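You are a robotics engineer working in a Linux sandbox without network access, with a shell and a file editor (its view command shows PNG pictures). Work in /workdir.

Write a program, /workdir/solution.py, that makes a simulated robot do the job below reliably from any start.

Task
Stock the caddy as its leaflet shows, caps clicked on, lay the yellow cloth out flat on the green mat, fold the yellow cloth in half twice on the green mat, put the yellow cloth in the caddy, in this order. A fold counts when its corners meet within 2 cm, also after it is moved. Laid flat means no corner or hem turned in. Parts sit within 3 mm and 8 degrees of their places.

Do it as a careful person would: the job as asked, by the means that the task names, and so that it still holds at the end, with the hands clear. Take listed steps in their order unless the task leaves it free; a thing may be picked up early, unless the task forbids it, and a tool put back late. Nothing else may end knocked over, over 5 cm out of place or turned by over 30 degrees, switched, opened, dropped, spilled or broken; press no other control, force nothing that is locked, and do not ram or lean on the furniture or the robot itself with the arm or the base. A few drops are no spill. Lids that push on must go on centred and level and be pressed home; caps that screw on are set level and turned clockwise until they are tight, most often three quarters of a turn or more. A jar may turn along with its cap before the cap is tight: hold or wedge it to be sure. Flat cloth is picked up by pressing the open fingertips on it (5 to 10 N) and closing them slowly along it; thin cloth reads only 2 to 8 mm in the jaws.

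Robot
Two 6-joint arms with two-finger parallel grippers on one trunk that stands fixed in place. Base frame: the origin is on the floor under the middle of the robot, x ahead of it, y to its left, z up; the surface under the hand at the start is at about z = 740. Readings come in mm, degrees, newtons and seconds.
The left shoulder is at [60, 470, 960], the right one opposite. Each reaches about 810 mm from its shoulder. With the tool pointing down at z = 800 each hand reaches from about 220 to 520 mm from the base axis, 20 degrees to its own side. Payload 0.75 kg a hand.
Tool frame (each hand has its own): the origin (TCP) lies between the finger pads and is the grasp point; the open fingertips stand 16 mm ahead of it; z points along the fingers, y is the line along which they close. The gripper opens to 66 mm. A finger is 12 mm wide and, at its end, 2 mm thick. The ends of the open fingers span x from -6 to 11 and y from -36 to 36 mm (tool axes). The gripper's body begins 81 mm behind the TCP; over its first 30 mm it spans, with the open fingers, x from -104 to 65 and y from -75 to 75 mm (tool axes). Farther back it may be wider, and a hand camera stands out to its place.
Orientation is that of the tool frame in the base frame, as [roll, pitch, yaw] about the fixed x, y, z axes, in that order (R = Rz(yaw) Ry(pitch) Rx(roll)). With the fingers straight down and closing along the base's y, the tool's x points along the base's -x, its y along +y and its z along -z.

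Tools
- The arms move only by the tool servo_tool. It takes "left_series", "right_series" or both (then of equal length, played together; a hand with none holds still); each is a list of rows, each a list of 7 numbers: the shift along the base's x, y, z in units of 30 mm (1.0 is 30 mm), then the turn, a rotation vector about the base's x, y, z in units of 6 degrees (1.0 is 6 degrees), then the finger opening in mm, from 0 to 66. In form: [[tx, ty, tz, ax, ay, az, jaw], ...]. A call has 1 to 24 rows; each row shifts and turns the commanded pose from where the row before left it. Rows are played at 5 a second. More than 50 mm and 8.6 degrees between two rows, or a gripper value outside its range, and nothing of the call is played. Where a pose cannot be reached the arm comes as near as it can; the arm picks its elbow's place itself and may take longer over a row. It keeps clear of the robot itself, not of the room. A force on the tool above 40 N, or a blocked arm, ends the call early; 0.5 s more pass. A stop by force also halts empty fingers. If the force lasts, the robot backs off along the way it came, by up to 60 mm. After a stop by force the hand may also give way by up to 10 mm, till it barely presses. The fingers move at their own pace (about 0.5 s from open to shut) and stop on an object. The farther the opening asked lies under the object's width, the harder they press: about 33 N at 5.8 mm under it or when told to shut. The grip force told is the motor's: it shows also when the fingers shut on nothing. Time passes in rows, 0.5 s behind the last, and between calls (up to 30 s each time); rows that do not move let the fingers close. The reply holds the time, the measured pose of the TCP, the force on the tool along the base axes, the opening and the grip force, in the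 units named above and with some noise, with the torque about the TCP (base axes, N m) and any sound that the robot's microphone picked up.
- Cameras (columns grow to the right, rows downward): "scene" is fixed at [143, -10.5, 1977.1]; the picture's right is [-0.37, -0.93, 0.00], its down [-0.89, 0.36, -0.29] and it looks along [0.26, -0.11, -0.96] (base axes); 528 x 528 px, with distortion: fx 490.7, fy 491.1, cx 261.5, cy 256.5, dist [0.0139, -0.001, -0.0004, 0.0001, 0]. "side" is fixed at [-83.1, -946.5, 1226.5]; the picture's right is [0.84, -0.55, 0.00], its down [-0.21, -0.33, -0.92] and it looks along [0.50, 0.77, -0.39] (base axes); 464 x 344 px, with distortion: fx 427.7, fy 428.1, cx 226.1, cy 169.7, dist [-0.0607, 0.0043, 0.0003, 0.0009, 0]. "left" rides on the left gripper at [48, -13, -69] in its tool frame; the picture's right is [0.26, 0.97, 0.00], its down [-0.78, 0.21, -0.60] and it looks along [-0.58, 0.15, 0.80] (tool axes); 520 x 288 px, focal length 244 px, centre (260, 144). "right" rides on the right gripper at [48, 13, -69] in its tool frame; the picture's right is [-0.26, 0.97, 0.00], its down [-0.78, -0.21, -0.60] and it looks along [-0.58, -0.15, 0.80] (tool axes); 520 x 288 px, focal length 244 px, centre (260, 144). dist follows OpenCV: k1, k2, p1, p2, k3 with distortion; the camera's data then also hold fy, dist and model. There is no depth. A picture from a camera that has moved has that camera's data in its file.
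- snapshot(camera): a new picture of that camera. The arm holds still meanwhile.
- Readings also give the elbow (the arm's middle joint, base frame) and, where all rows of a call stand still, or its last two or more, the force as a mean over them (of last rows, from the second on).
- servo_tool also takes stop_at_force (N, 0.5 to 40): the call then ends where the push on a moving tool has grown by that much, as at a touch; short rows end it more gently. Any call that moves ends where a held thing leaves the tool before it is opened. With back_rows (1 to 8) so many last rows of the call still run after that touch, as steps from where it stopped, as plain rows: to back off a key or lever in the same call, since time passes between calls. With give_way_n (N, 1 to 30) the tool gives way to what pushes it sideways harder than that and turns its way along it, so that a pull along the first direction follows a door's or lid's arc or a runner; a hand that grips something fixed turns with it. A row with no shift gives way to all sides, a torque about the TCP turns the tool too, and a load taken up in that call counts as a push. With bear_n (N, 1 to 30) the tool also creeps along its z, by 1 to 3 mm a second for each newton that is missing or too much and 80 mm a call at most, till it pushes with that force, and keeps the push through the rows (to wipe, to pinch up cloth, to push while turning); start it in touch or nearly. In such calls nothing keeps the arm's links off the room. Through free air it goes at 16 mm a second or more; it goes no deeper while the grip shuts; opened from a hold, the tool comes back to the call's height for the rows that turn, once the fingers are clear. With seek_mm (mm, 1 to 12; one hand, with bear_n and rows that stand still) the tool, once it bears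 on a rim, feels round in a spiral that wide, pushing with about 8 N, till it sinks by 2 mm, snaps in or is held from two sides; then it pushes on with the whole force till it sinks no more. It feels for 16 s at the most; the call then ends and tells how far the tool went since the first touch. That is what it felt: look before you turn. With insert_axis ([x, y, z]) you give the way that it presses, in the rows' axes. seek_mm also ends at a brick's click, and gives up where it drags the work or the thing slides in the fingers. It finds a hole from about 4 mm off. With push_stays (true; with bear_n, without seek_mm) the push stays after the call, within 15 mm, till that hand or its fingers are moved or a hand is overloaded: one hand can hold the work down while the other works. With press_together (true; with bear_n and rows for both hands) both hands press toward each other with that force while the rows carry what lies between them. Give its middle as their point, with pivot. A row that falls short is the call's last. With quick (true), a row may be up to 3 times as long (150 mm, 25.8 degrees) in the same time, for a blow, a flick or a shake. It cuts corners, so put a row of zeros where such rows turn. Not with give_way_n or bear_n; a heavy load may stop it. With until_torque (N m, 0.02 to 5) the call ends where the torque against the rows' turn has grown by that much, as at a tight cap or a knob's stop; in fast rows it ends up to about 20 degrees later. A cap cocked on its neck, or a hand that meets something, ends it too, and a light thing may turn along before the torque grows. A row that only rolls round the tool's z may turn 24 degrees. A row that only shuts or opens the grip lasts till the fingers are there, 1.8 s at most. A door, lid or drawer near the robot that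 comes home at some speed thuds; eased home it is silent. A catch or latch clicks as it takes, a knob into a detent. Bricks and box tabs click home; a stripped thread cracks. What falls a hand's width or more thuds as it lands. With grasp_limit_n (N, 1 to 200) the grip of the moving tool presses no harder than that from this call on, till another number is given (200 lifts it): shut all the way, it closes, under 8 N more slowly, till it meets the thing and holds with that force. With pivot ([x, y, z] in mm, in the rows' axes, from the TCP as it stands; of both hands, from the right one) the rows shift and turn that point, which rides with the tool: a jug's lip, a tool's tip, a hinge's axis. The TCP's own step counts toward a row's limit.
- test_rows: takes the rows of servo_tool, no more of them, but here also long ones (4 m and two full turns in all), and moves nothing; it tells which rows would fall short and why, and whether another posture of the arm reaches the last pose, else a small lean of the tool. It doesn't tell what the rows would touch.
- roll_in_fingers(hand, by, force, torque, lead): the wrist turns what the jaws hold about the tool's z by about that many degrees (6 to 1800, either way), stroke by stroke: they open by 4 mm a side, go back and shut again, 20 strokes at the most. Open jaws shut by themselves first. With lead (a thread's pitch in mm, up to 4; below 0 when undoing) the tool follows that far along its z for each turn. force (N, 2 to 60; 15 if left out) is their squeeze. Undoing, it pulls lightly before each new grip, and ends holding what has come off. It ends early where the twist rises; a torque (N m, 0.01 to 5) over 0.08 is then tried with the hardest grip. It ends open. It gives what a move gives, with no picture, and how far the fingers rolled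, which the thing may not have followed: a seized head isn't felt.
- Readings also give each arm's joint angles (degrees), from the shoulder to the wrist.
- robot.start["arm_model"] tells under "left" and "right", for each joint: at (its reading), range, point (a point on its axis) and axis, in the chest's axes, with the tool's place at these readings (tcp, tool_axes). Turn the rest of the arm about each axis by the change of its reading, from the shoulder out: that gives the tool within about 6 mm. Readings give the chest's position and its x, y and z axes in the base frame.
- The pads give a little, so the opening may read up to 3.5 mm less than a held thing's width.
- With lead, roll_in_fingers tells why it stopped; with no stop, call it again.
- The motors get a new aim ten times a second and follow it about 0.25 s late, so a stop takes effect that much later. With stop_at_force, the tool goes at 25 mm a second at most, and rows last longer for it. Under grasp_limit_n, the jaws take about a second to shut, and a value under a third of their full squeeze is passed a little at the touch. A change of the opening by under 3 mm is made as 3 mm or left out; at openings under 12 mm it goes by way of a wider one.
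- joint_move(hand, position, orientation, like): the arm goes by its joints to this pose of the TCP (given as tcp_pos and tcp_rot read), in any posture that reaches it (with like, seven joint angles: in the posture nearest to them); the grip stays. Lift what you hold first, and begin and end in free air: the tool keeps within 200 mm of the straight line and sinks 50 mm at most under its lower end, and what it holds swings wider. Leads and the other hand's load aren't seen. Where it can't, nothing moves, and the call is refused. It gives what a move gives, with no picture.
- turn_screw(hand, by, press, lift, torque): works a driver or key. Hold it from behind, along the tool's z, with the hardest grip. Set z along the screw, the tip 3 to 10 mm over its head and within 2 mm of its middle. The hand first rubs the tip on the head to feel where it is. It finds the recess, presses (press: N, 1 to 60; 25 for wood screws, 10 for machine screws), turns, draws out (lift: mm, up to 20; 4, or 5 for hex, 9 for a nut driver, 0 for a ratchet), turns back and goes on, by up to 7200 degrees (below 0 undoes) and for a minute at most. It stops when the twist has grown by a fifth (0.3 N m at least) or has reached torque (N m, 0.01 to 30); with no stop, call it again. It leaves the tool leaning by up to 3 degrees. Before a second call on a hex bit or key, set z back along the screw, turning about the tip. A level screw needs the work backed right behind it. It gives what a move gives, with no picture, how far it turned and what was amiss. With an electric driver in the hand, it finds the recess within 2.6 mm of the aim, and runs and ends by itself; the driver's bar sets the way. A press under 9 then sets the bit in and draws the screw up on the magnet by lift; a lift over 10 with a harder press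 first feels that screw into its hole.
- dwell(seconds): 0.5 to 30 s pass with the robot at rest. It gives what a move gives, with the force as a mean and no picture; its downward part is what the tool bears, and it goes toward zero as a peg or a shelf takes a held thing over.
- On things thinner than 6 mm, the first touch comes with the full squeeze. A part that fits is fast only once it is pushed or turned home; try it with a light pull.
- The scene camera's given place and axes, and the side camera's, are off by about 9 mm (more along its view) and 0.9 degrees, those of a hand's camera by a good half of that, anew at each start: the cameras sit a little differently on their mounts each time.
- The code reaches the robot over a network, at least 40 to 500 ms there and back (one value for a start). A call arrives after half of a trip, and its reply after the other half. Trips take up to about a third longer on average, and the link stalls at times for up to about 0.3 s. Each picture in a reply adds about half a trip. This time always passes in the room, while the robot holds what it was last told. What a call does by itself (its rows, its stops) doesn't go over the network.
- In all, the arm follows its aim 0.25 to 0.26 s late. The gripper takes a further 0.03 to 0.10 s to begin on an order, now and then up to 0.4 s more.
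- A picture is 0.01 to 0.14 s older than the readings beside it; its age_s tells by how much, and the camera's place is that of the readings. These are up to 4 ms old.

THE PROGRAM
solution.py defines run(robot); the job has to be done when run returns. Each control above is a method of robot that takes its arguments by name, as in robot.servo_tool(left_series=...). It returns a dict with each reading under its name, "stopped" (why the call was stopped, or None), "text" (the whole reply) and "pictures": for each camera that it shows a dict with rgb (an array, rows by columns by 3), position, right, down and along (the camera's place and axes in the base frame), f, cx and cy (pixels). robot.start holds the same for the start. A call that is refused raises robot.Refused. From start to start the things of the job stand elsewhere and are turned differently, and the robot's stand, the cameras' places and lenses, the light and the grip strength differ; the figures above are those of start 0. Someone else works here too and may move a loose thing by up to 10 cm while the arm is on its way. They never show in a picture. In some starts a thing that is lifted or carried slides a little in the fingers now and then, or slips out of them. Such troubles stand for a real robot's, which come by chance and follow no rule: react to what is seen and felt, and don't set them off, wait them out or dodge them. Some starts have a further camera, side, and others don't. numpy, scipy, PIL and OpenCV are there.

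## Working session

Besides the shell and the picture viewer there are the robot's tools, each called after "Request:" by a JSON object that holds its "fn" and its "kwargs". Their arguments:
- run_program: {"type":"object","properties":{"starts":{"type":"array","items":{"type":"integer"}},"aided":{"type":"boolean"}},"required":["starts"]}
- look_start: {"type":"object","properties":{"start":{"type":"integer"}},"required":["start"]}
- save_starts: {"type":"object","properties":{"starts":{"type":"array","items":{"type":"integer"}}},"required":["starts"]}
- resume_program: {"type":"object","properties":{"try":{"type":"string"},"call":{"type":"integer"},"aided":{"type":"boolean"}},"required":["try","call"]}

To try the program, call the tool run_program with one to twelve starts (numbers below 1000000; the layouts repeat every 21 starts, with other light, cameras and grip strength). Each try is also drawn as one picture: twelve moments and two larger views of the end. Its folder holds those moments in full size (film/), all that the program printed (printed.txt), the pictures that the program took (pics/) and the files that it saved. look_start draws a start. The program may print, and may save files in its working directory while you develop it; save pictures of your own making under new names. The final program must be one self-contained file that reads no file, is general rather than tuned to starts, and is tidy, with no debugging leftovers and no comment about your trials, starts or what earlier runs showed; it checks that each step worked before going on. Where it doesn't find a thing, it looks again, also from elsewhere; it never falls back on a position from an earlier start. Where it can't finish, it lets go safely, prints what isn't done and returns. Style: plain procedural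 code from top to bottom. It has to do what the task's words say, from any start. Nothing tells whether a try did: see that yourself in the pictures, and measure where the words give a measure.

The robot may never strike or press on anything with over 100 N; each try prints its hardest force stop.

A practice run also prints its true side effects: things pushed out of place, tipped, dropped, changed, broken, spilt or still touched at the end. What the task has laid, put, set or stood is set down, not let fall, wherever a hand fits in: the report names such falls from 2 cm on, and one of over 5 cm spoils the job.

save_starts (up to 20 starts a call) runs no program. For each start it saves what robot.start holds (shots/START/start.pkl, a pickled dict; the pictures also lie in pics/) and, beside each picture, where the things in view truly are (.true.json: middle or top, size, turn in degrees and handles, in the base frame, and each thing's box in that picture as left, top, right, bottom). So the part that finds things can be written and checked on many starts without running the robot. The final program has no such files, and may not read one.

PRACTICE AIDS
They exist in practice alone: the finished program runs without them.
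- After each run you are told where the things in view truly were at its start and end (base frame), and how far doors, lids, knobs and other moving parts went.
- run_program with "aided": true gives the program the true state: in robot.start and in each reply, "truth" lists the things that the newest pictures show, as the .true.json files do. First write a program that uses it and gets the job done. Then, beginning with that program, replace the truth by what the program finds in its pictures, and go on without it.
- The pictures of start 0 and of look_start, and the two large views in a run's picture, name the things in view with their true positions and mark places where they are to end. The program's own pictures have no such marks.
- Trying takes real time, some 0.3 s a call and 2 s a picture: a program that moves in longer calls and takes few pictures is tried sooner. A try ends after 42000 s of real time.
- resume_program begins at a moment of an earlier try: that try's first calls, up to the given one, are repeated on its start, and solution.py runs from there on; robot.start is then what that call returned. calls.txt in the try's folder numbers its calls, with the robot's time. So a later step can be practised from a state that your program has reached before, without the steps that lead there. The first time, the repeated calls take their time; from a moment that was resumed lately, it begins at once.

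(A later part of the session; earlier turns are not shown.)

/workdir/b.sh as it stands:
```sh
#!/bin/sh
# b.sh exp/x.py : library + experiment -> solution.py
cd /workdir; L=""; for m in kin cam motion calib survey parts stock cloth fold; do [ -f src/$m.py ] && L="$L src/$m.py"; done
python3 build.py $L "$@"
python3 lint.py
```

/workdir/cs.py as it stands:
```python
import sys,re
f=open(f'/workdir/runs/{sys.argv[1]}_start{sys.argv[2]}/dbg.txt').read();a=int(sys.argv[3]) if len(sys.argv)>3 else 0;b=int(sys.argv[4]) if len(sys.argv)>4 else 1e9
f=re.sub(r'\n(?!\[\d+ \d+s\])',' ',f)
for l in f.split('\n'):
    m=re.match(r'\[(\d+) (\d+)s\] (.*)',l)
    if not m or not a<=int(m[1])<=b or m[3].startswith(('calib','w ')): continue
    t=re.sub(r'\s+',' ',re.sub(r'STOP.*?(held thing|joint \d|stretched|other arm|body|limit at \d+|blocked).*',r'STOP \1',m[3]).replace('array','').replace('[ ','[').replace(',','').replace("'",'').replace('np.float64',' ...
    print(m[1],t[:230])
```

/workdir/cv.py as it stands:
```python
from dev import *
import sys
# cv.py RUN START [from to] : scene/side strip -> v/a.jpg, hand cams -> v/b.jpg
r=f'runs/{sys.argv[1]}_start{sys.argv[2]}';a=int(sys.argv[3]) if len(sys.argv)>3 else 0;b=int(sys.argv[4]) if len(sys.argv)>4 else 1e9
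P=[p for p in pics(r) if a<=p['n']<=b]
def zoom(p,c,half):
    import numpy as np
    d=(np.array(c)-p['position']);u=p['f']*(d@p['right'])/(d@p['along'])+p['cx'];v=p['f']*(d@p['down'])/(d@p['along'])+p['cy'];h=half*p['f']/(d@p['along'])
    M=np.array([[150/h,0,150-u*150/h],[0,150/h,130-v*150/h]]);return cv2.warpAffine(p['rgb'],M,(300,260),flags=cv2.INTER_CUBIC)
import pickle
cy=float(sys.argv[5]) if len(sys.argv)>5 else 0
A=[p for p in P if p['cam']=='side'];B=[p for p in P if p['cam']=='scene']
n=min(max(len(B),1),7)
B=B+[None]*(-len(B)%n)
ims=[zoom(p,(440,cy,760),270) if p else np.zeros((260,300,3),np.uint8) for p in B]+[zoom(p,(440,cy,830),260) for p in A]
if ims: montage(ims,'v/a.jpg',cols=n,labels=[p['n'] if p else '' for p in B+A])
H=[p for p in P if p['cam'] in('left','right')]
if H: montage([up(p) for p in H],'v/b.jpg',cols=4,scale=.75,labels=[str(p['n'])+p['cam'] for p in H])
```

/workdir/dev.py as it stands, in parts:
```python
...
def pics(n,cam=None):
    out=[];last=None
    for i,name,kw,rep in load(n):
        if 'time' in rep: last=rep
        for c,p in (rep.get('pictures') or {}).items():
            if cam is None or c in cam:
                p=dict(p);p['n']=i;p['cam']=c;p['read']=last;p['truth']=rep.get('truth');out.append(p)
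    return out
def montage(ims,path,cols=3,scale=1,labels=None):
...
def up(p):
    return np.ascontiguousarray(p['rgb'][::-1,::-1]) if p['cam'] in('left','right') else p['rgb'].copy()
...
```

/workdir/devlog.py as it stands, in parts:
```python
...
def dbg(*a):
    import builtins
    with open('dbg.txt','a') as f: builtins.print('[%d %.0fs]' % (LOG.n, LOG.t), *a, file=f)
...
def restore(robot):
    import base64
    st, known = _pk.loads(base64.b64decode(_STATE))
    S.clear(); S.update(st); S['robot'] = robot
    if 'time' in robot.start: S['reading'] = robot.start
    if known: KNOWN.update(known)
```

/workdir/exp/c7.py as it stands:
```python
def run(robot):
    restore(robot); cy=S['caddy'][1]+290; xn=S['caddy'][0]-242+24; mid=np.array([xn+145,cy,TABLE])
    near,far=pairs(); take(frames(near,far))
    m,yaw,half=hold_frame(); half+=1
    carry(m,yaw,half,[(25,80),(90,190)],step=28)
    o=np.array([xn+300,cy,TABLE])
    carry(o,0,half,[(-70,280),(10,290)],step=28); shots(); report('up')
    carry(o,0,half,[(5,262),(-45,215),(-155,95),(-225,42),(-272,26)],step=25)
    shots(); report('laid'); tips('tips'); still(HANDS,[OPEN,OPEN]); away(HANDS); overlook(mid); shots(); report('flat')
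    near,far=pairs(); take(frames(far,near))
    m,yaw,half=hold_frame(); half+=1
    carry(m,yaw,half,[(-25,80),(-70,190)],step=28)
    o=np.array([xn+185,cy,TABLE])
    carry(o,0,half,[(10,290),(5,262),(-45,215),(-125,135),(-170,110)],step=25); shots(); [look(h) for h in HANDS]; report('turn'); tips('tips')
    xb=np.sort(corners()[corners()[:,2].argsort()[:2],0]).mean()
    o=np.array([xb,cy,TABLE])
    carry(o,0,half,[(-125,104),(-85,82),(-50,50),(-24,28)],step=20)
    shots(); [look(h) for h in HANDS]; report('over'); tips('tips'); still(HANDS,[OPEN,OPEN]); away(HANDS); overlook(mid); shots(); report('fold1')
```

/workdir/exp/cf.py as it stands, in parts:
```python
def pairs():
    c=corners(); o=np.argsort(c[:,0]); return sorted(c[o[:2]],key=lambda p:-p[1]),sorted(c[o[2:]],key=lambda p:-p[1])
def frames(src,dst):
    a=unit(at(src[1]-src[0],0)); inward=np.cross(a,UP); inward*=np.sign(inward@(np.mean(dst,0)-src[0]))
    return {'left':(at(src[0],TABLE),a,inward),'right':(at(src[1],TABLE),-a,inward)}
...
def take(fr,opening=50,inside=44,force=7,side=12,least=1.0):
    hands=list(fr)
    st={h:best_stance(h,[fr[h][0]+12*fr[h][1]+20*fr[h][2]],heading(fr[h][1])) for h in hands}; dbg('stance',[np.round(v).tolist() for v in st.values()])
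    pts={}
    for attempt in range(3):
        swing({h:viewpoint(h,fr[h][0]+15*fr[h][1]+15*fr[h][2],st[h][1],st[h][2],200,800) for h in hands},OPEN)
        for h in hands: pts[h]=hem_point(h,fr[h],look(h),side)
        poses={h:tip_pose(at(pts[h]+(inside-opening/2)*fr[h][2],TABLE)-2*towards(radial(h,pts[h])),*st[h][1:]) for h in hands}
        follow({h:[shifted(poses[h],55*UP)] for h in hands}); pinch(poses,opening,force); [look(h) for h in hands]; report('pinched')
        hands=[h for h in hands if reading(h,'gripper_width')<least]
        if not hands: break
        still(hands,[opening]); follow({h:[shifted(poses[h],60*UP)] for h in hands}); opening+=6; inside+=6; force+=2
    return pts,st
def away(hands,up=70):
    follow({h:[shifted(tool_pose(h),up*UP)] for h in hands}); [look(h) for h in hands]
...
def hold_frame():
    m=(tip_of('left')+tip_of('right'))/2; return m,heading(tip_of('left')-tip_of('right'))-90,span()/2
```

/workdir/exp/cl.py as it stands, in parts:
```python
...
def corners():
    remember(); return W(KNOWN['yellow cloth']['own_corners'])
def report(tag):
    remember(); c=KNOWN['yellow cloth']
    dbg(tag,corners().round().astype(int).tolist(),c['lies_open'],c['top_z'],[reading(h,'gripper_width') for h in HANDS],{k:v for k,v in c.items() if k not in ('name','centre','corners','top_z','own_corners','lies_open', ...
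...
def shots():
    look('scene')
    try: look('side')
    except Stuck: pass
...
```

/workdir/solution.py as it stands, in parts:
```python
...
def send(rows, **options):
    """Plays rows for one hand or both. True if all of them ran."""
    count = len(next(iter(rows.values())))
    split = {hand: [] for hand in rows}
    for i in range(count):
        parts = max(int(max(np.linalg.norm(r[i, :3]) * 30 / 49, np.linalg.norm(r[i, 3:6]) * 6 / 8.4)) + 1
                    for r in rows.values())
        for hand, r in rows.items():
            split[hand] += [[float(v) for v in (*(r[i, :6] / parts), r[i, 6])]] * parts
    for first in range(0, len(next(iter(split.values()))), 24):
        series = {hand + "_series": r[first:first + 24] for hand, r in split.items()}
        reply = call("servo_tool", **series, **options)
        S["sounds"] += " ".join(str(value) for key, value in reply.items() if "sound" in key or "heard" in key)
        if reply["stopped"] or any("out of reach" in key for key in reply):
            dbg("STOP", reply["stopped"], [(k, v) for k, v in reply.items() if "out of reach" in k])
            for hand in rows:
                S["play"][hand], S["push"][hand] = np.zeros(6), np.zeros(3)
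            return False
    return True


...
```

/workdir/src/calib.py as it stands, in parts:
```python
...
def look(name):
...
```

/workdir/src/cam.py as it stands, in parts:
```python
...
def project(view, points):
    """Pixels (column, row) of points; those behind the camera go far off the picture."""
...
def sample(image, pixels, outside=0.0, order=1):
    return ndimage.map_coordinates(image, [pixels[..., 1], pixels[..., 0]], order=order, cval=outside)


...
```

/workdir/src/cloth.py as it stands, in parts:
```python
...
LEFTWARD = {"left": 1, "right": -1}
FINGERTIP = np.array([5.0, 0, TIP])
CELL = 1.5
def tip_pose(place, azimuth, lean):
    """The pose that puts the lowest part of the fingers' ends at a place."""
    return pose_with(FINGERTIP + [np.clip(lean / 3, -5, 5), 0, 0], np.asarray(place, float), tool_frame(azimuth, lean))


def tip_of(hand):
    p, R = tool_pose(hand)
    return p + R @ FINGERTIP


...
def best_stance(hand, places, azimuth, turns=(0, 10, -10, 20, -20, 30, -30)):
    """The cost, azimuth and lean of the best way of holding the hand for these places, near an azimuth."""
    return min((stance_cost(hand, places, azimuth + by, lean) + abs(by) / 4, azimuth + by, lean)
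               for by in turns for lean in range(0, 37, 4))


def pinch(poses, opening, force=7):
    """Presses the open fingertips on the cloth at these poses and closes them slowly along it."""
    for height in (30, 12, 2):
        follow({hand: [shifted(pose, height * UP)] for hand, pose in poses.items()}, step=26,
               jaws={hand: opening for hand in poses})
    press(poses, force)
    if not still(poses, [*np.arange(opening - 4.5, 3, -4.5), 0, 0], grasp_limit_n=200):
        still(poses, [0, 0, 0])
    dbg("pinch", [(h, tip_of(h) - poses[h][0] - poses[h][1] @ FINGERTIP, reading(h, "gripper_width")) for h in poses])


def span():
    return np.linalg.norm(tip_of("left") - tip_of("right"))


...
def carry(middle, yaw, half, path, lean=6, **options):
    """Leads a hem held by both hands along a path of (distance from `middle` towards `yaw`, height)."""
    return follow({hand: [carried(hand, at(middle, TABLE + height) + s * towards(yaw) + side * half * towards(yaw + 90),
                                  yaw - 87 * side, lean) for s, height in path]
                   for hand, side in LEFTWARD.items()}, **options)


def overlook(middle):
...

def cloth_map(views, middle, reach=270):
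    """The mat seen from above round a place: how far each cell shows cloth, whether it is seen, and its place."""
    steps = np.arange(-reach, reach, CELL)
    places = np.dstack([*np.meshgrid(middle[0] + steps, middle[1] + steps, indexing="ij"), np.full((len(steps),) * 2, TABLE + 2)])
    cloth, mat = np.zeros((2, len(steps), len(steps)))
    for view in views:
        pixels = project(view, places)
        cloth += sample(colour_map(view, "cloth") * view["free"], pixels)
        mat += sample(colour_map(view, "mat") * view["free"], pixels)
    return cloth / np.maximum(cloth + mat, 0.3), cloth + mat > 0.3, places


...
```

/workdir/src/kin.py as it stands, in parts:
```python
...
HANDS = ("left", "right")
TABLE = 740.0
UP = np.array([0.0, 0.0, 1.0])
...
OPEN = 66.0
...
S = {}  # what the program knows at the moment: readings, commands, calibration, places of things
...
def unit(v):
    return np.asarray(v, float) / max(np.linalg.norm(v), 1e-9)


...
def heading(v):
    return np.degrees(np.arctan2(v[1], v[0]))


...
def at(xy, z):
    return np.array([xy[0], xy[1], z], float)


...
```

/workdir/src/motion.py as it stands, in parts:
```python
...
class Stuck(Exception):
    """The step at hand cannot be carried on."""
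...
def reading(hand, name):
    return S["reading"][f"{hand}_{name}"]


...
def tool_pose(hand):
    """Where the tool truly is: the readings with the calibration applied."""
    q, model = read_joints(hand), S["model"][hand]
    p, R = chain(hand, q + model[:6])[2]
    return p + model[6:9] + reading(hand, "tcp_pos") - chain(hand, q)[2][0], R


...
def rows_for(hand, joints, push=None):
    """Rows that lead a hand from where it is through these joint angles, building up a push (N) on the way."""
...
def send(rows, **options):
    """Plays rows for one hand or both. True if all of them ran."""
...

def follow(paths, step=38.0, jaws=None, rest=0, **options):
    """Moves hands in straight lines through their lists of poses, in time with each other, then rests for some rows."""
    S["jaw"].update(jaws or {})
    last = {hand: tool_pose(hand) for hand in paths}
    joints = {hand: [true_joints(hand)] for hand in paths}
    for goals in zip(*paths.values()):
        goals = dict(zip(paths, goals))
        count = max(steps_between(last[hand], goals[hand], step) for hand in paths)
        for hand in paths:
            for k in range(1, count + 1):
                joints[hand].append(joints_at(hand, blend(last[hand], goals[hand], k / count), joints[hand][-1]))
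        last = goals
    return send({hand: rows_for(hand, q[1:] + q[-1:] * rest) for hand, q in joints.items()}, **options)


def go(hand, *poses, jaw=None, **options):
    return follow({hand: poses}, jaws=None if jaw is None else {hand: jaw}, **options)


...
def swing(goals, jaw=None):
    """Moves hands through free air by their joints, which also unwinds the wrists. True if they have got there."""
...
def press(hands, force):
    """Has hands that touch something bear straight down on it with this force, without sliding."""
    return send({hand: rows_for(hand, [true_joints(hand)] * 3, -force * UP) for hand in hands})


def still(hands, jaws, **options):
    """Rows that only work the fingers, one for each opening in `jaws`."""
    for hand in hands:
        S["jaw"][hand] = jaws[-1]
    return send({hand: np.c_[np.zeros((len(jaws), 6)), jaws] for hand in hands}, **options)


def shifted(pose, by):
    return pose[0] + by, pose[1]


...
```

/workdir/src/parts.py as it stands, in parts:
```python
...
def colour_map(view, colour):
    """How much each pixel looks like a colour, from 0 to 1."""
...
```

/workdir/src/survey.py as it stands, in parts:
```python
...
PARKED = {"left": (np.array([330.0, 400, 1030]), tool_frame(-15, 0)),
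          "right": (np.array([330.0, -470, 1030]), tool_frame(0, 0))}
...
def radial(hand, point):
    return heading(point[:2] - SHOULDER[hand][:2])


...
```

View /workdir/v/a.jpg

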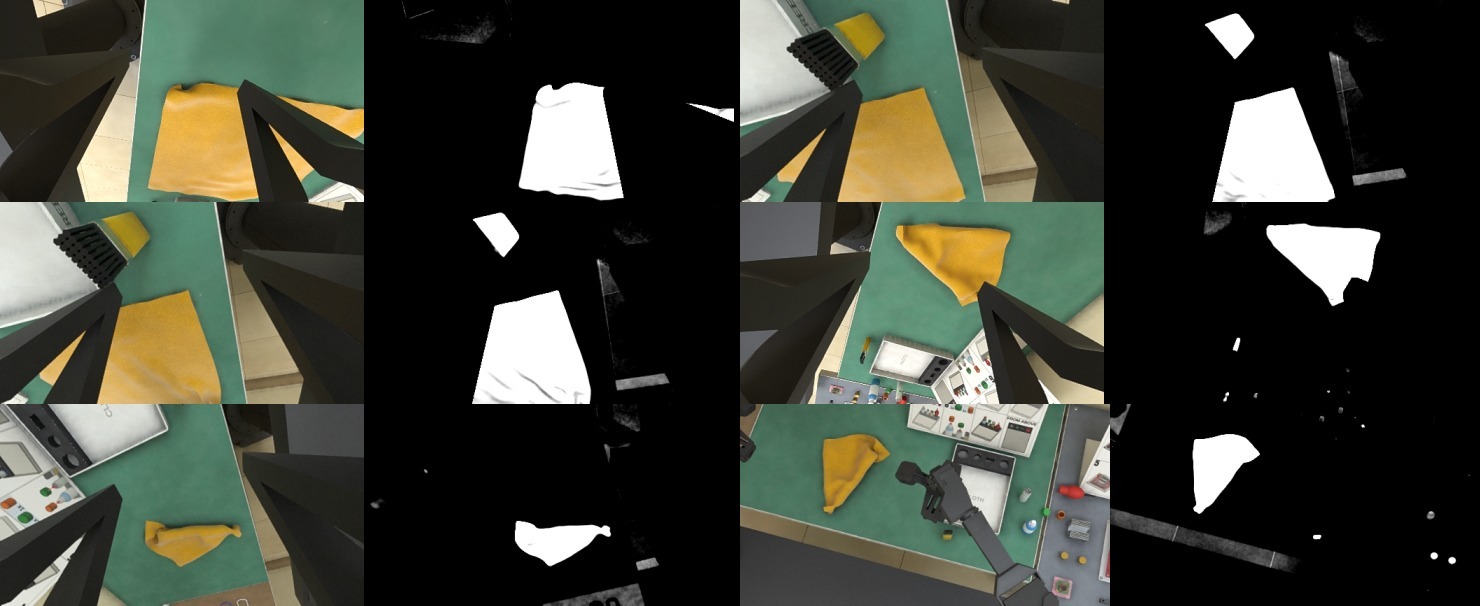

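```bash
cd /workdir && python3 - <<'E'
s=open('src/cloth.py').read()
s=s[:s.index("def cloth_map(")]+'''def cloth_chart(views, middle, reach=300, heights=(2,)):
    """The table seen from above round a place: how far each cell shows cloth, how far bare mat, and its place."""
    steps = np.arange(-reach, reach, CELL)
    places = np.dstack([*np.meshgrid(middle[0] + steps, middle[1] + steps, indexing="ij"), np.full((len(steps),) * 2, TABLE)])
    layers = np.array([np.max([[sample(colour_map(view, colour) * view["free"], project(view, places + height * UP))
                                for colour in ("cloth", "mat")] for view in views], 0) for height in heights])
    cloth = np.minimum(layers[:, 0], 1 - layers[:, 1]).max(0) * (places[..., 0] > S["front"])
    return cloth, layers[:, 1].min(0), places


def read_chart(chart, layer, points):
    return sample(chart[layer], ((points - chart[2][0, 0])[..., 1::-1]) / CELL)


def crossing(chart, start, direction, reach=90):
    """Where a line from a point on the cloth leaves it."""
    line = start + np.arange(0, reach, 0.5)[:, None] * direction
    on = read_chart(chart, 0, line) > 0.5
    beyond = np.maximum.accumulate((read_chart(chart, 1, line) > 0.8) & np.maximum.accumulate(on))
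    return line[np.flatnonzero(on & ~beyond).max(initial=0)]
'''
open('src/cloth.py','w').write(s)
s=open('exp/cf.py').read()
s=s.replace("cloth_map(","cloth_chart(").replace("""opening+=6; inside+=6; force+=2
""","""opening+=6; inside+=6; force+=2
    else: raise Stuck('missed')
""").replace("[look(h) for h in hands]; report('pinched')","report('pinched'); dbg('pts',list(pts.values()))")
open('exp/cf.py','w').write(s)
s=open('exp/c7.py').read()
s=s.replace("restore(robot);","restore(robot); S['front']=S['caddy'][0]-242;")
open('exp/c7.py','w').write(s)
E
./b.sh exp/cl.py exp/cf.py exp/c7.py --resume 017_start1 32
```

```text
undefined TAB in quick_prepare
```

Request:
{"fn": "resume_program", "kwargs": {"try": "017_start1", "call": 125, "aided": true}}

```text
start 1: the program ran to its end; ended at 266 s after 57 calls; force stops 0; side effects: none; picture: runs/019_start1/film.png
truly, at the start (base frame, mm): blue spray bottle middle [412.0, -444.0, 793.0], turned 9.0 degrees; swab tube middle [510.0, -413.0, 781.0], turned 136.0 degrees; yellow dusting brush middle [323.0, -205.0, 785.0], turned -73.0 degrees; red air puffer middle [404.0, 41.0, 796.0], turned -85.0 degrees; orange spray cap middle [329.0, -28.0, 752.0], turned -75.0 degrees; green swab lid middle [328.0, -149.0, 748.0], turned 165.0 degrees; yellow cloth middle [509.0, -32.0, 756.0], its own corners [[458.0, 3.0, 741.0], [438.0, -77.0, 749.0], [621.0, -75.0, 741.0], [522.0, 33.0, 741.0]], 27% lying open; green mat top [574.0, 16.0, 740.0], turned -90.0 degrees; caddy top [471.0, -260.0, 744.0], turned -90.0 degrees; white cleaning caddy middle [500.0, -260.0, 754.0], turned -90.0 degrees
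truly, at the end (base frame, mm): blue spray bottle middle [412.0, -444.0, 793.0], turned 9.0 degrees; swab tube middle [510.0, -413.0, 781.0], turned 136.0 degrees; yellow dusting brush middle [323.0, -205.0, 785.0], turned -73.0 degrees; red air puffer middle [567.0, -574.0, 762.0], turned -3.0 degrees; orange spray cap middle [482.0, -537.0, 752.0], turned 136.0 degrees; green swab lid middle [482.0, -490.0, 747.0], turned 112.0 degrees; yellow cloth middle [392.0, 21.0, 744.0], its own corners [[445.0, 176.0, 743.0], [465.0, 145.0, 741.0], [442.0, -137.0, 748.0], [433.0, -112.0, 744.0]], 49% lying open; green mat top [574.0, 16.0, 740.0], turned -90.0 degrees; caddy top [471.0, -260.0, 744.0], turned -90.0 degrees; white cleaning caddy middle [500.0, -260.0, 754.0], turned -90.0 degrees; white data lead middle [392.0, 722.0, 743.0]
```

```bash
cd /workdir; python3 cs.py 019 1; python3 cv.py 019 1
```

```text
0 stance [[1.0 -91.0 0.0|1.0 89.0 0.0]]
9 pinch [(left ([-6.3 1.1 0.5]) 2.8) (right ([0.2 -3.3 -1.9]) 2.8)]
9 pinched [[547 176 741|299 152 740|298 -127 741|488 -33 741]] 0.88 756.0 [2.8 2.8]
9 pts [([303.2 148.3 740. ]) ([282.9 -117. 740. ])]
13 up [[599 206 803|571 172 1014|581 -108 1024|566 -73 767]] 0.12 1042.0 [2.8 2.4]
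16 laid [[520 211 741|289 179 756|291 -107 774|550 -77 745]] 0.87 788.0 [2.8 2.4]
16 tips [([294. 180. 774.]) ([293. -103. 772.])]
26 flat [[520 211 741|282 178 746|267 -103 741|549 -77 745]] 0.89 770.0 [65.8 66.1]
26 stance [[2.0 -84.0 0.0|11.0 96.0 32.0]]
35 STOP held thing
36 pinch [(left ([2.3 -2.2 0.5]) 2.1) (right ([-1.3 2.5 -1.6]) 2.4)]
36 pinched [[502 205 742|285 178 747|275 -106 741|524 -72 741]] 0.88 770.0 [2.1 2.4]
36 pts [([522.3 199.8 740. ]) ([546.5 -69.8 740. ])]
42 turn [[282 180 856|448 151 746|427 -131 749|281 -106 859]] 0.59 872.0 [2.1 2.4]
42 tips [([284. 170. 856.]) ([283. -99. 857.])]
47 over [[410 180 768|448 151 745|427 -131 749|411 -102 772]] 0.49 785.0 [2.1 2.4]
47 tips [([410. 171. 767.]) ([412. -96. 769.])]
57 fold1 [[428 182 743|449 151 741|428 -131 748|419 -106 744]] 0.49 769.0 [66.1 66.1]
```

View /workdir/v/a.jpg

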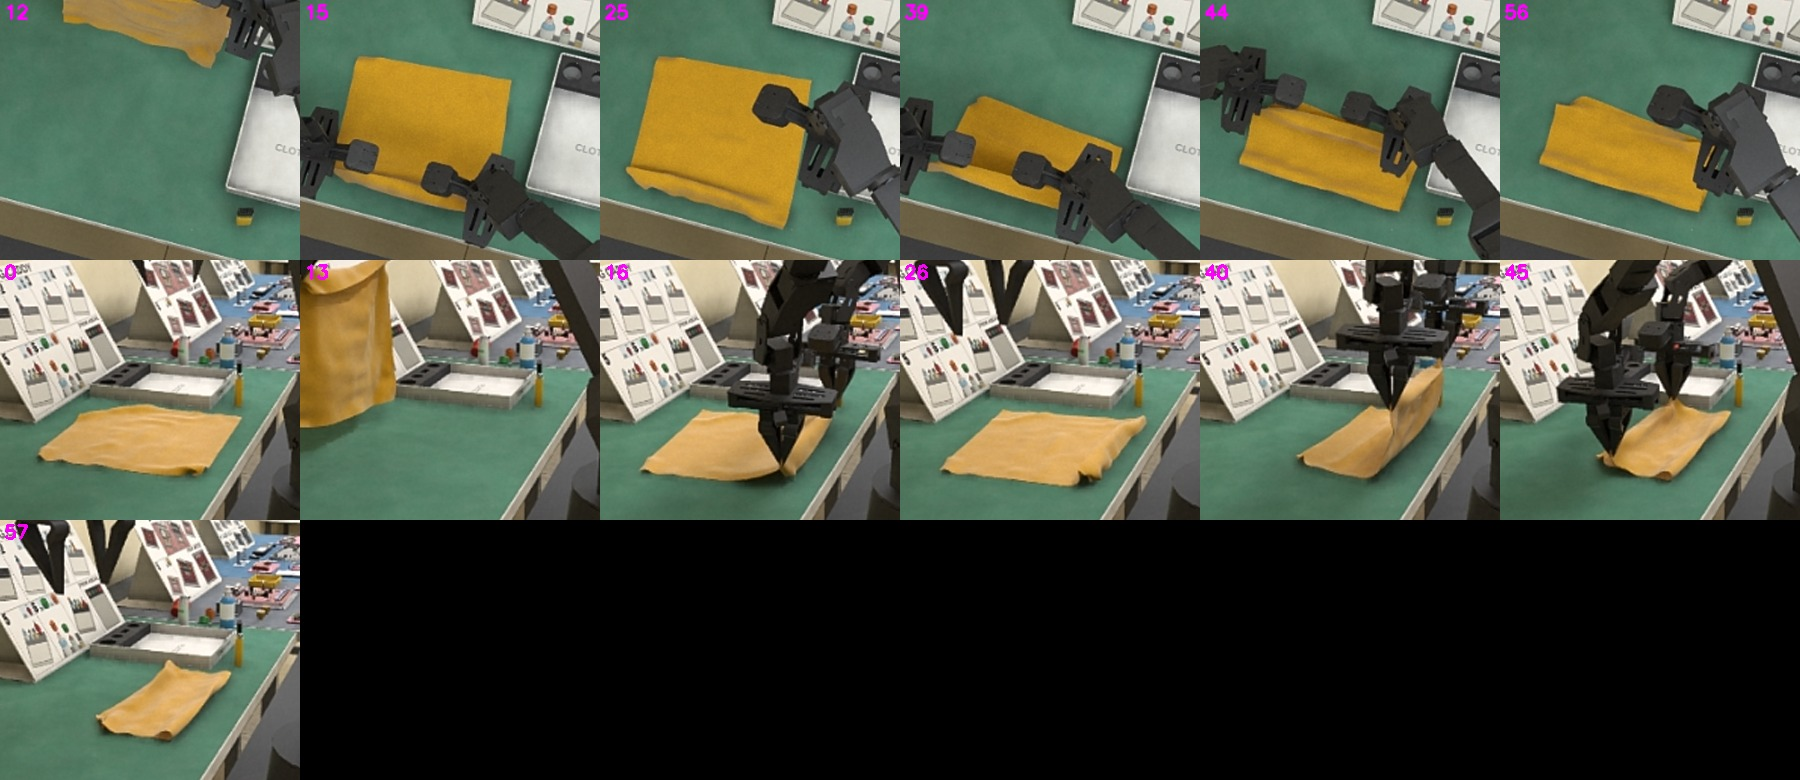

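```bash
cd /workdir
ls -l --time-style=full-iso runs/018_start1/{solution.py,dbg.txt,calls.txt} runs/019_start1/{solution.py,dbg.txt,calls.txt} solution.py exp/c7.py | cut -c24-; wc -l runs/019_start1/calls.txt; sed -n '126,200p' runs/019_start1/calls.txt | grep servo | tr '\n' ' ' | sed 's/servo_tool//g'
```

```text
t  1203 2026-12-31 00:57:48.782847400 +0000 exp/c7.py
t  5034 1970-01-01 00:00:00.000000000 +0000 runs/018_start1/calls.txt
t  4904 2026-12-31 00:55:41.365081507 +0000 runs/018_start1/dbg.txt
t 83142 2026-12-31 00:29:24.717722331 +0000 runs/018_start1/solution.py
t  3885 1970-01-01 00:00:00.000000000 +0000 runs/019_start1/calls.txt
t  1677 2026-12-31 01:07:30.069107410 +0000 runs/019_start1/dbg.txt
t 83426 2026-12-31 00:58:03.746333988 +0000 runs/019_start1/solution.py
t 83426 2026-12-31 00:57:48.940036641 +0000 solution.py
182 runs/019_start1/calls.txt
126 187.4 s  129 189.6 s  130 190.6 s  131 191.7 s  132 192.6 s  133 194.0 s  134 203.2 s  135 205.8 s  136 208.2 s  139 213.2 s  142 215.5 s  143 216.7 s  146 220.6 s  148 224.0 s  152 227.8 s  155 230.5 s  156 231.4 s  157 232.3 s  158 233.4 s  159 234.8 s  160 240.2 s  161 241.8 s  162 244.3 s  163 248.7 s  168 252.9 s  173 255.9 s  174 257.2 s  177 261.1 s  179 264.4 s  
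```

View /workdir/v/b.jpg

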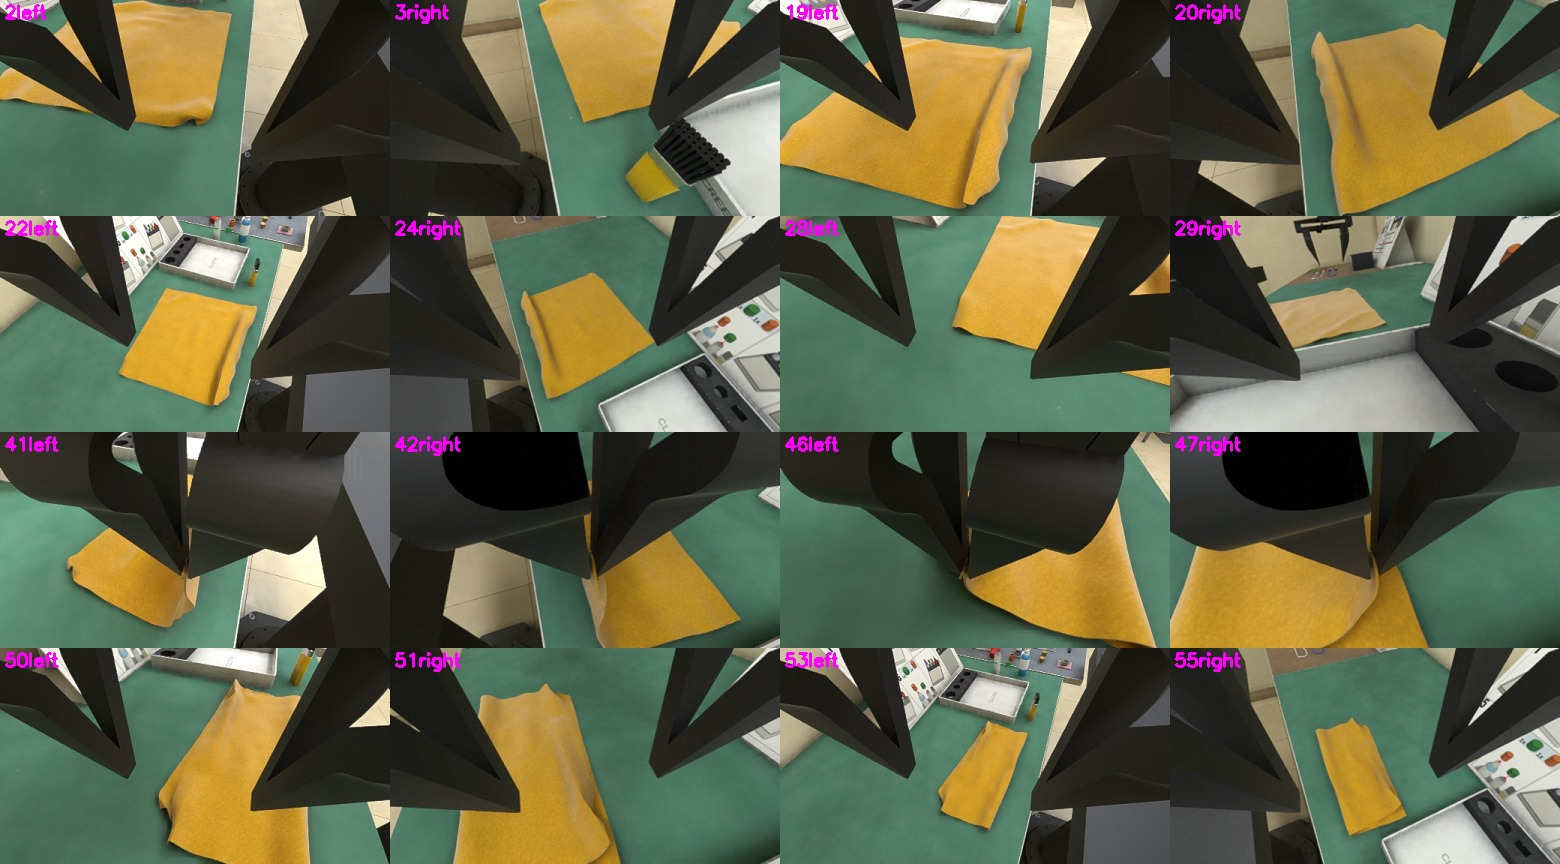

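```bash
cd /workdir && python3 - <<'E'
s=open('src/motion.py').read()
s=s.replace("def follow(paths, step=38.0, jaws=None, rest=0, **options):","def follow(paths, step=38.0, jaws=None, rest=0, push=None, **options):")
s=s.replace("rows_for(hand, q[1:] + q[-1:] * rest) for","rows_for(hand, q[1:] + q[-1:] * rest, push) for")
open('src/motion.py','w').write(s)
s=open('src/cloth.py').read()
old=s[s.index("def pinch("):s.index("def span(")]
new='''def touch_down(poses, opening, force):
    for height in (30, 12, 2):
        follow({hand: [shifted(pose, height * UP)] for hand, pose in poses.items()}, step=26,
               jaws={hand: opening for hand in poses})
    press(poses, force)


def pinch(poses, opening, force=7):
    """Presses the open fingertips on the cloth at these poses and closes them slowly along it."""
    touch_down(poses, opening, force)
    S["jaw"].update({hand: 0 for hand in poses})
    rows = np.array([[0, 0, -0.004, 0, 0, 0, jaw] for jaw in [*np.arange(opening - 4, 3, -4), 0]])
    send({hand: rows for hand in poses}, grasp_limit_n=200)
    still(poses, [0, 0])
    dbg("pinch", [(h, tip_of(h) - poses[h][0] - poses[h][1] @ FINGERTIP, reading(h, "gripper_width")) for h in poses])


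def slide(strokes, force=6):
    """Presses shut fingertips on the cloth and draws it along. A stroke is a start and an end for a hand."""
    stances = {hand: best_stance(hand, stroke, radial(hand, stroke[0]), range(-60, 61, 20))[1:] for hand, stroke in strokes.items()}
    starts, ends = ({hand: tip_pose(at(stroke[k], TABLE + 1), *stances[hand]) for hand, stroke in strokes.items()} for k in (0, 1))
    swing({hand: shifted(pose, 75 * UP) for hand, pose in starts.items()}, 0)
    touch_down(starts, 0, force)
    before = {hand: tip_of(hand) for hand in strokes}
    follow({hand: [shifted(tool_pose(hand), ends[hand][0] - starts[hand][0])] for hand in strokes}, step=6, push=-force * UP)
    dbg("slid", [(h, before[h] - strokes[h][0], tip_of(h) - strokes[h][1], reading(h, "contact_force")) for h in strokes], stances)
    follow({hand: [shifted(tool_pose(hand), 60 * UP)] for hand in strokes})


'''
s=s.replace(old,new)
open('src/cloth.py','w').write(s)
E
cat > exp/c8.py <<'E'
def run(robot):
    restore(robot); S['front']=S['caddy'][0]-242; cy=S['caddy'][1]+290; xn=S['front']+24; mid=np.array([xn+145,cy,TABLE])
    near,far=pairs(); take(frames(near,far))
    m,yaw,half=hold_frame(); half+=1
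    carry(m,yaw,half,[(25,80),(90,190)],step=28)
    o=np.array([xn+275,cy,TABLE])
    carry(o,0,half,[(-70,280),(10,290)],step=28); still(HANDS,[0]); report('up')
    carry(o,0,half,[(5,262),(-45,215),(-155,95),(-225,42),(-272,22)],step=25)
    still(HANDS,[OPEN]); away(HANDS); shots(); report('laid')
    near,far=pairs(); fr=frames(far,near)
    slide({h:(c+20*a+20*i,c+17*a-28*i) for h,(c,a,i) in fr.items()}); swing(PARKED,OPEN); shots(); report('smoothed')
    near,far=pairs(); a=unit(at(near[0]-near[1]+far[0]-far[1],0)); ms={h:at((near[k]+far[k])/2,TABLE)-LEFTWARD[h]*14*a for k,h in enumerate(HANDS)}
    poses={h:tip_pose(ms[h],*best_stance(h,[ms[h]],heading(-LEFTWARD[h]*a),(0,))[1:]) for h in HANDS}
    swing({h:shifted(poses[h],70*UP) for h in HANDS},50); pinch(poses,50); report('pinched')
    m,yaw,half=hold_frame(); half+=1
    carry(m,yaw,half,[(0,80),(0,165)],step=25)
    o=np.array([xn+210,cy,TABLE])
    carry(o,0,half,[(10,165)],step=20); shots(); report('hung')
    carry(o,0,half,[(0,125),(-45,80),(-95,40),(-150,20)],step=20); shots(); report('down')
    still(HANDS,[OPEN]); away(HANDS); swing(PARKED); shots(); report('fold1')
    c=corners(); L=c[c[:,1].argsort()[2:]].mean(0); R=c[c[:,1].argsort()[:2]].mean(0); a=unit(at(L-R,0)); inward=np.cross(UP,a)
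    m=at((L+R)/2,TABLE)+68*inward; az=heading(-inward)
    pose=tip_pose(m,az,0); swing({'left':shifted(pose,80*UP)},OPEN); look('left'); pinch({'left':pose},66,9); look('left'); report('pinched2')
    go('left',shifted(pose,80*UP),shifted(pose,165*UP+70*a),step=22); shots(); report('hung2')
    go('left',*[shifted(pose,z*UP+(70-s)*a) for s,z in ((0,125),(45,80),(95,42),(150,24))],step=20); shots(); report('down2')
    still(['left'],[OPEN]); away(['left']); overlook(m); swing(PARKED); shots(); report('fold2')
E
./b.sh exp/cl.py exp/cf.py exp/c8.py --resume 017_start1 32
```

```text
undefined TAB in quick_prepare
```

Request:
{"fn": "resume_program", "kwargs": {"try": "017_start1", "call": 125, "aided": true}}

```text
start 1: the program ran to its end; ended at 310 s after 81 calls; force stops 0; side effects: none; picture: runs/020_start1/film.png
truly, at the start (base frame, mm): blue spray bottle middle [412.0, -444.0, 793.0], turned 9.0 degrees; swab tube middle [510.0, -413.0, 781.0], turned 136.0 degrees; yellow dusting brush middle [323.0, -205.0, 785.0], turned -73.0 degrees; red air puffer middle [404.0, 41.0, 796.0], turned -85.0 degrees; orange spray cap middle [329.0, -28.0, 752.0], turned -75.0 degrees; green swab lid middle [328.0, -149.0, 748.0], turned 165.0 degrees; yellow cloth middle [509.0, -32.0, 756.0], its own corners [[458.0, 3.0, 741.0], [438.0, -77.0, 749.0], [621.0, -75.0, 741.0], [522.0, 33.0, 741.0]], 27% lying open; green mat top [574.0, 16.0, 740.0], turned -90.0 degrees; caddy top [471.0, -260.0, 744.0], turned -90.0 degrees; white cleaning caddy middle [500.0, -260.0, 754.0], turned -90.0 degrees
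truly, at the end (base frame, mm): blue spray bottle middle [412.0, -444.0, 793.0], turned 9.0 degrees; swab tube middle [510.0, -413.0, 781.0], turned 136.0 degrees; yellow dusting brush middle [323.0, -205.0, 785.0], turned -73.0 degrees; red air puffer middle [567.0, -574.0, 762.0], turned -3.0 degrees; orange spray cap middle [482.0, -537.0, 752.0], turned 136.0 degrees; green swab lid middle [482.0, -490.0, 747.0], turned 112.0 degrees; yellow cloth middle [345.0, -13.0, 752.0], its own corners [[422.0, 40.0, 741.0], [409.0, 38.0, 747.0], [398.0, 79.0, 741.0], [394.0, 24.0, 741.0]], 25% lying open; green mat top [574.0, 16.0, 740.0], turned -90.0 degrees; caddy top [471.0, -260.0, 744.0], turned -90.0 degrees; brass thumb nut middle [357.0, -570.0, 750.0], turned -90.0 degrees; burnt processor middle [262.0, -583.0, 755.0], turned -90.0 degrees; pink chip rest middle [262.0, -583.0, 746.0], turned -90.0 degrees; brass thumb nut middle [357.0, -626.0, 750.0], turned -90.0 degrees; finned aluminium block middle [447.0, -599.0, 757.0], turned -87.0 degrees; white cleaning caddy middle [500.0, -260.0, 754.0], turned -90.0 degrees; black clamp bar middle [257.0, -768.0, 744.0], turned -88.0 degrees
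```

```bash
cd /workdir; python3 cs.py 020 1; python3 cv.py 020 1 1 999 30
```

```text
0 stance [[1.0 -91.0 0.0|1.0 89.0 0.0]]
10 pinch [(left ([-6.8 -0.5 0.5]) 2.8) (right ([1.9 -4.7 -2. ]) 4.5)]
10 pinched [[538 180 741|298 150 740|299 -127 741|489 -32 741]] 0.88 756.0 [2.8 4.5]
10 pts [([302.7 147.3 740. ]) ([282.9 -117. 740. ])]
13 up [[547 198 803|545 171 1015|556 -104 1029|564 -75 770]] 0.15 1046.0 [2.8 2.1]
20 laid [[496 209 741|261 175 749|253 -109 741|527 -75 746]] 0.89 773.0 [65.8 66.1]
26 slid [(left ([-0.6 1.6 -0.3]) ([-8.2 -6.4 -0.2]) [-15.4 6.5 8.6]) (right ([5.2 2.8 -0.2]) ([-4.1 11.1 -0.5]) [-13.9 -10.2 9.3])] {left: ((-34.03165760027723) 0) right: ((42.840483667723376) 24)}
30 smoothed [[537 211 741|263 175 741|272 -107 741|564 -67 747]] 0.98 759.0 [65.5 66.1]
36 STOP held thing
37 pinch [(left ([-0.7 0.5 0.8]) 2.4) (right ([0.4 0.7 -1.1]) 2.8)]
37 pinched [[508 222 741|281 184 743|286 -102 741|546 -71 746]] 0.88 756.0 [2.4 2.8]
41 hung [[482 191 799|478 165 792|500 -116 783|510 -93 785]] 0.12 926.0 [2.4 2.8]
44 down [[433 196 741|426 167 746|444 -114 750|448 -90 750]] 0.47 774.0 [2.4 2.4]
51 fold1 [[427 160 741|417 134 747|369 -142 751|379 -123 751]] 0.5 769.0 [65.8 65.8]
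59 pinch [(left ([0.4 -0.6 0.5]) 3.5)]
60 pinched2 [[413 133 749|407 111 753|369 -141 750|381 -114 750]] 0.41 775.0 [3.5 65.8]
63 hung2 [[411 80 782|405 93 788|392 82 741|380 59 769]] 0.1 917.0 [3.5 65.8]
66 down2 [[407 45 741|394 43 747|382 84 741|379 29 741]] 0.24 792.0 [3.5 65.8]
70 STOP joint 5
71 STOP joint 5
72 STOP joint 5
74 STOP joint 5
76 STOP joint 5
77 STOP joint 5
81 fold2 [[407 46 741|394 43 747|382 84 741|379 29 741]] 0.25 783.0 [66.1 65.8]
```

View /workdir/v/a.jpg

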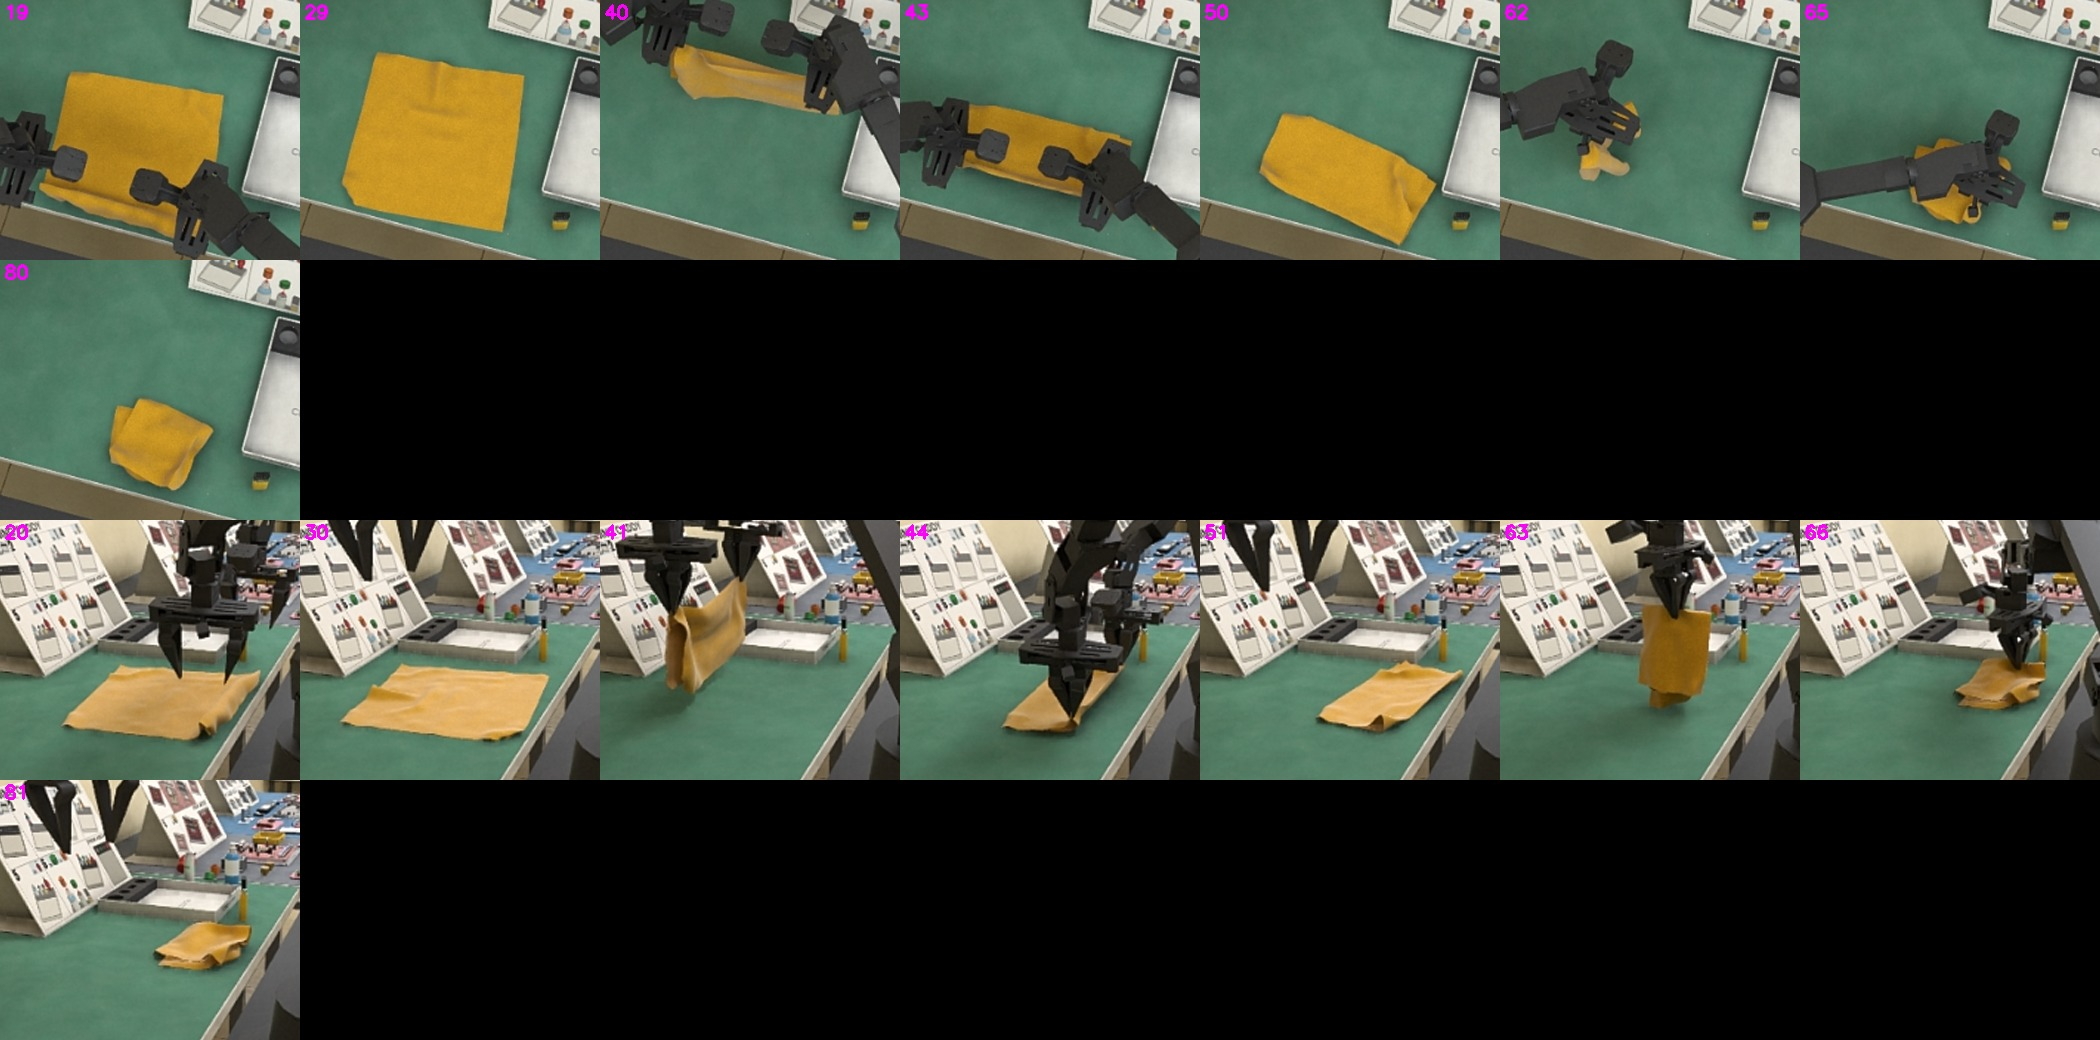

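```bash
cd /workdir
cat > t19.py <<'E'
from dev import *
def g(r,n): return up([p for p in pics(r) if p['n']==n][0])
def c(im,x,y,h=45): return cv2.resize(im[max(y-h,0):y+h,max(x-int(1.3*h),0):x+int(1.3*h)],(390,300),interpolation=cv2.INTER_CUBIC)
P=pics('runs/020_start1',['left','right']);print([(p['n'],p['cam']) for p in P])
ims=[c(g('runs/017_start1',34),265,140),c(g('runs/019_start1',2),255,150),c(g('runs/019_start1',19),320,240),c(g('runs/019_start1',41),110,180),c(g('runs/019_start1',50),220,205)]
s=[p for p in pics('runs/020_start1',['side','scene']) if p['n'] in (29,30,41)]
for p in s:
    q=np.array([275,170,745.]) if p['n']<40 else np.array([490,170,830.]);d=q-p['position'];u=p['f']*(d@p['right'])/(d@p['along'])+p['cx'];v=p['f']*(d@p['down'])/(d@p['along'])+p['cy'];ims.append(c(p['rgb'],int(u),int(v),28 if p['n']<40 else 45))
montage(ims,'v/a.jpg',cols=4)
E
python3 t19.py; grep STOP runs/020_start1/dbg.txt | tail -6 | cut -c1-220
```

```text
[(2, 'left'), (3, 'right'), (17, 'left'), (18, 'right'), (47, 'left'), (48, 'right'), (53, 'left'), (60, 'left'), (69, 'left'), (73, 'left'), (78, 'right')]
[70 298s] STOP None [('left hand out of reach, approached as far as the arm can', 'row 9 (row 9: joint 5 at its end (1 is at the shoulder); short by 10.0 mm and 2.0 degrees)')]
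[71 299s] STOP None [('left hand out of reach, approached as far as the arm can', 'row 2 (row 2: joint 5 at its end (1 is at the shoulder); short by 30.0 mm and 5.0 degrees)')]
[72 300s] STOP None [('left hand out of reach, approached as far as the arm can', 'row 1 (row 1: joint 5 at its end (1 is at the shoulder); short by 18.0 mm and 3.0 degrees)')]
[74 303s] STOP None [('right hand out of reach, approached as far as the arm can', 'row 11 (row 11: joint 5 at its end (1 is at the shoulder); short by 27.0 mm and 4.0 degrees)')]
[76 305s] STOP None [('right hand out of reach, approached as far as the arm can', 'row 1 (row 1: joint 5 at its end (1 is at the shoulder); short by 21.0 mm and 4.0 degrees)')]
[77 306s] STOP None [('right hand out of reach, approached as far as the arm can', 'row 1 (row 1: joint 5 at its end (1 is at the shoulder); short by 19.0 mm and 3.0 degrees)')]
```

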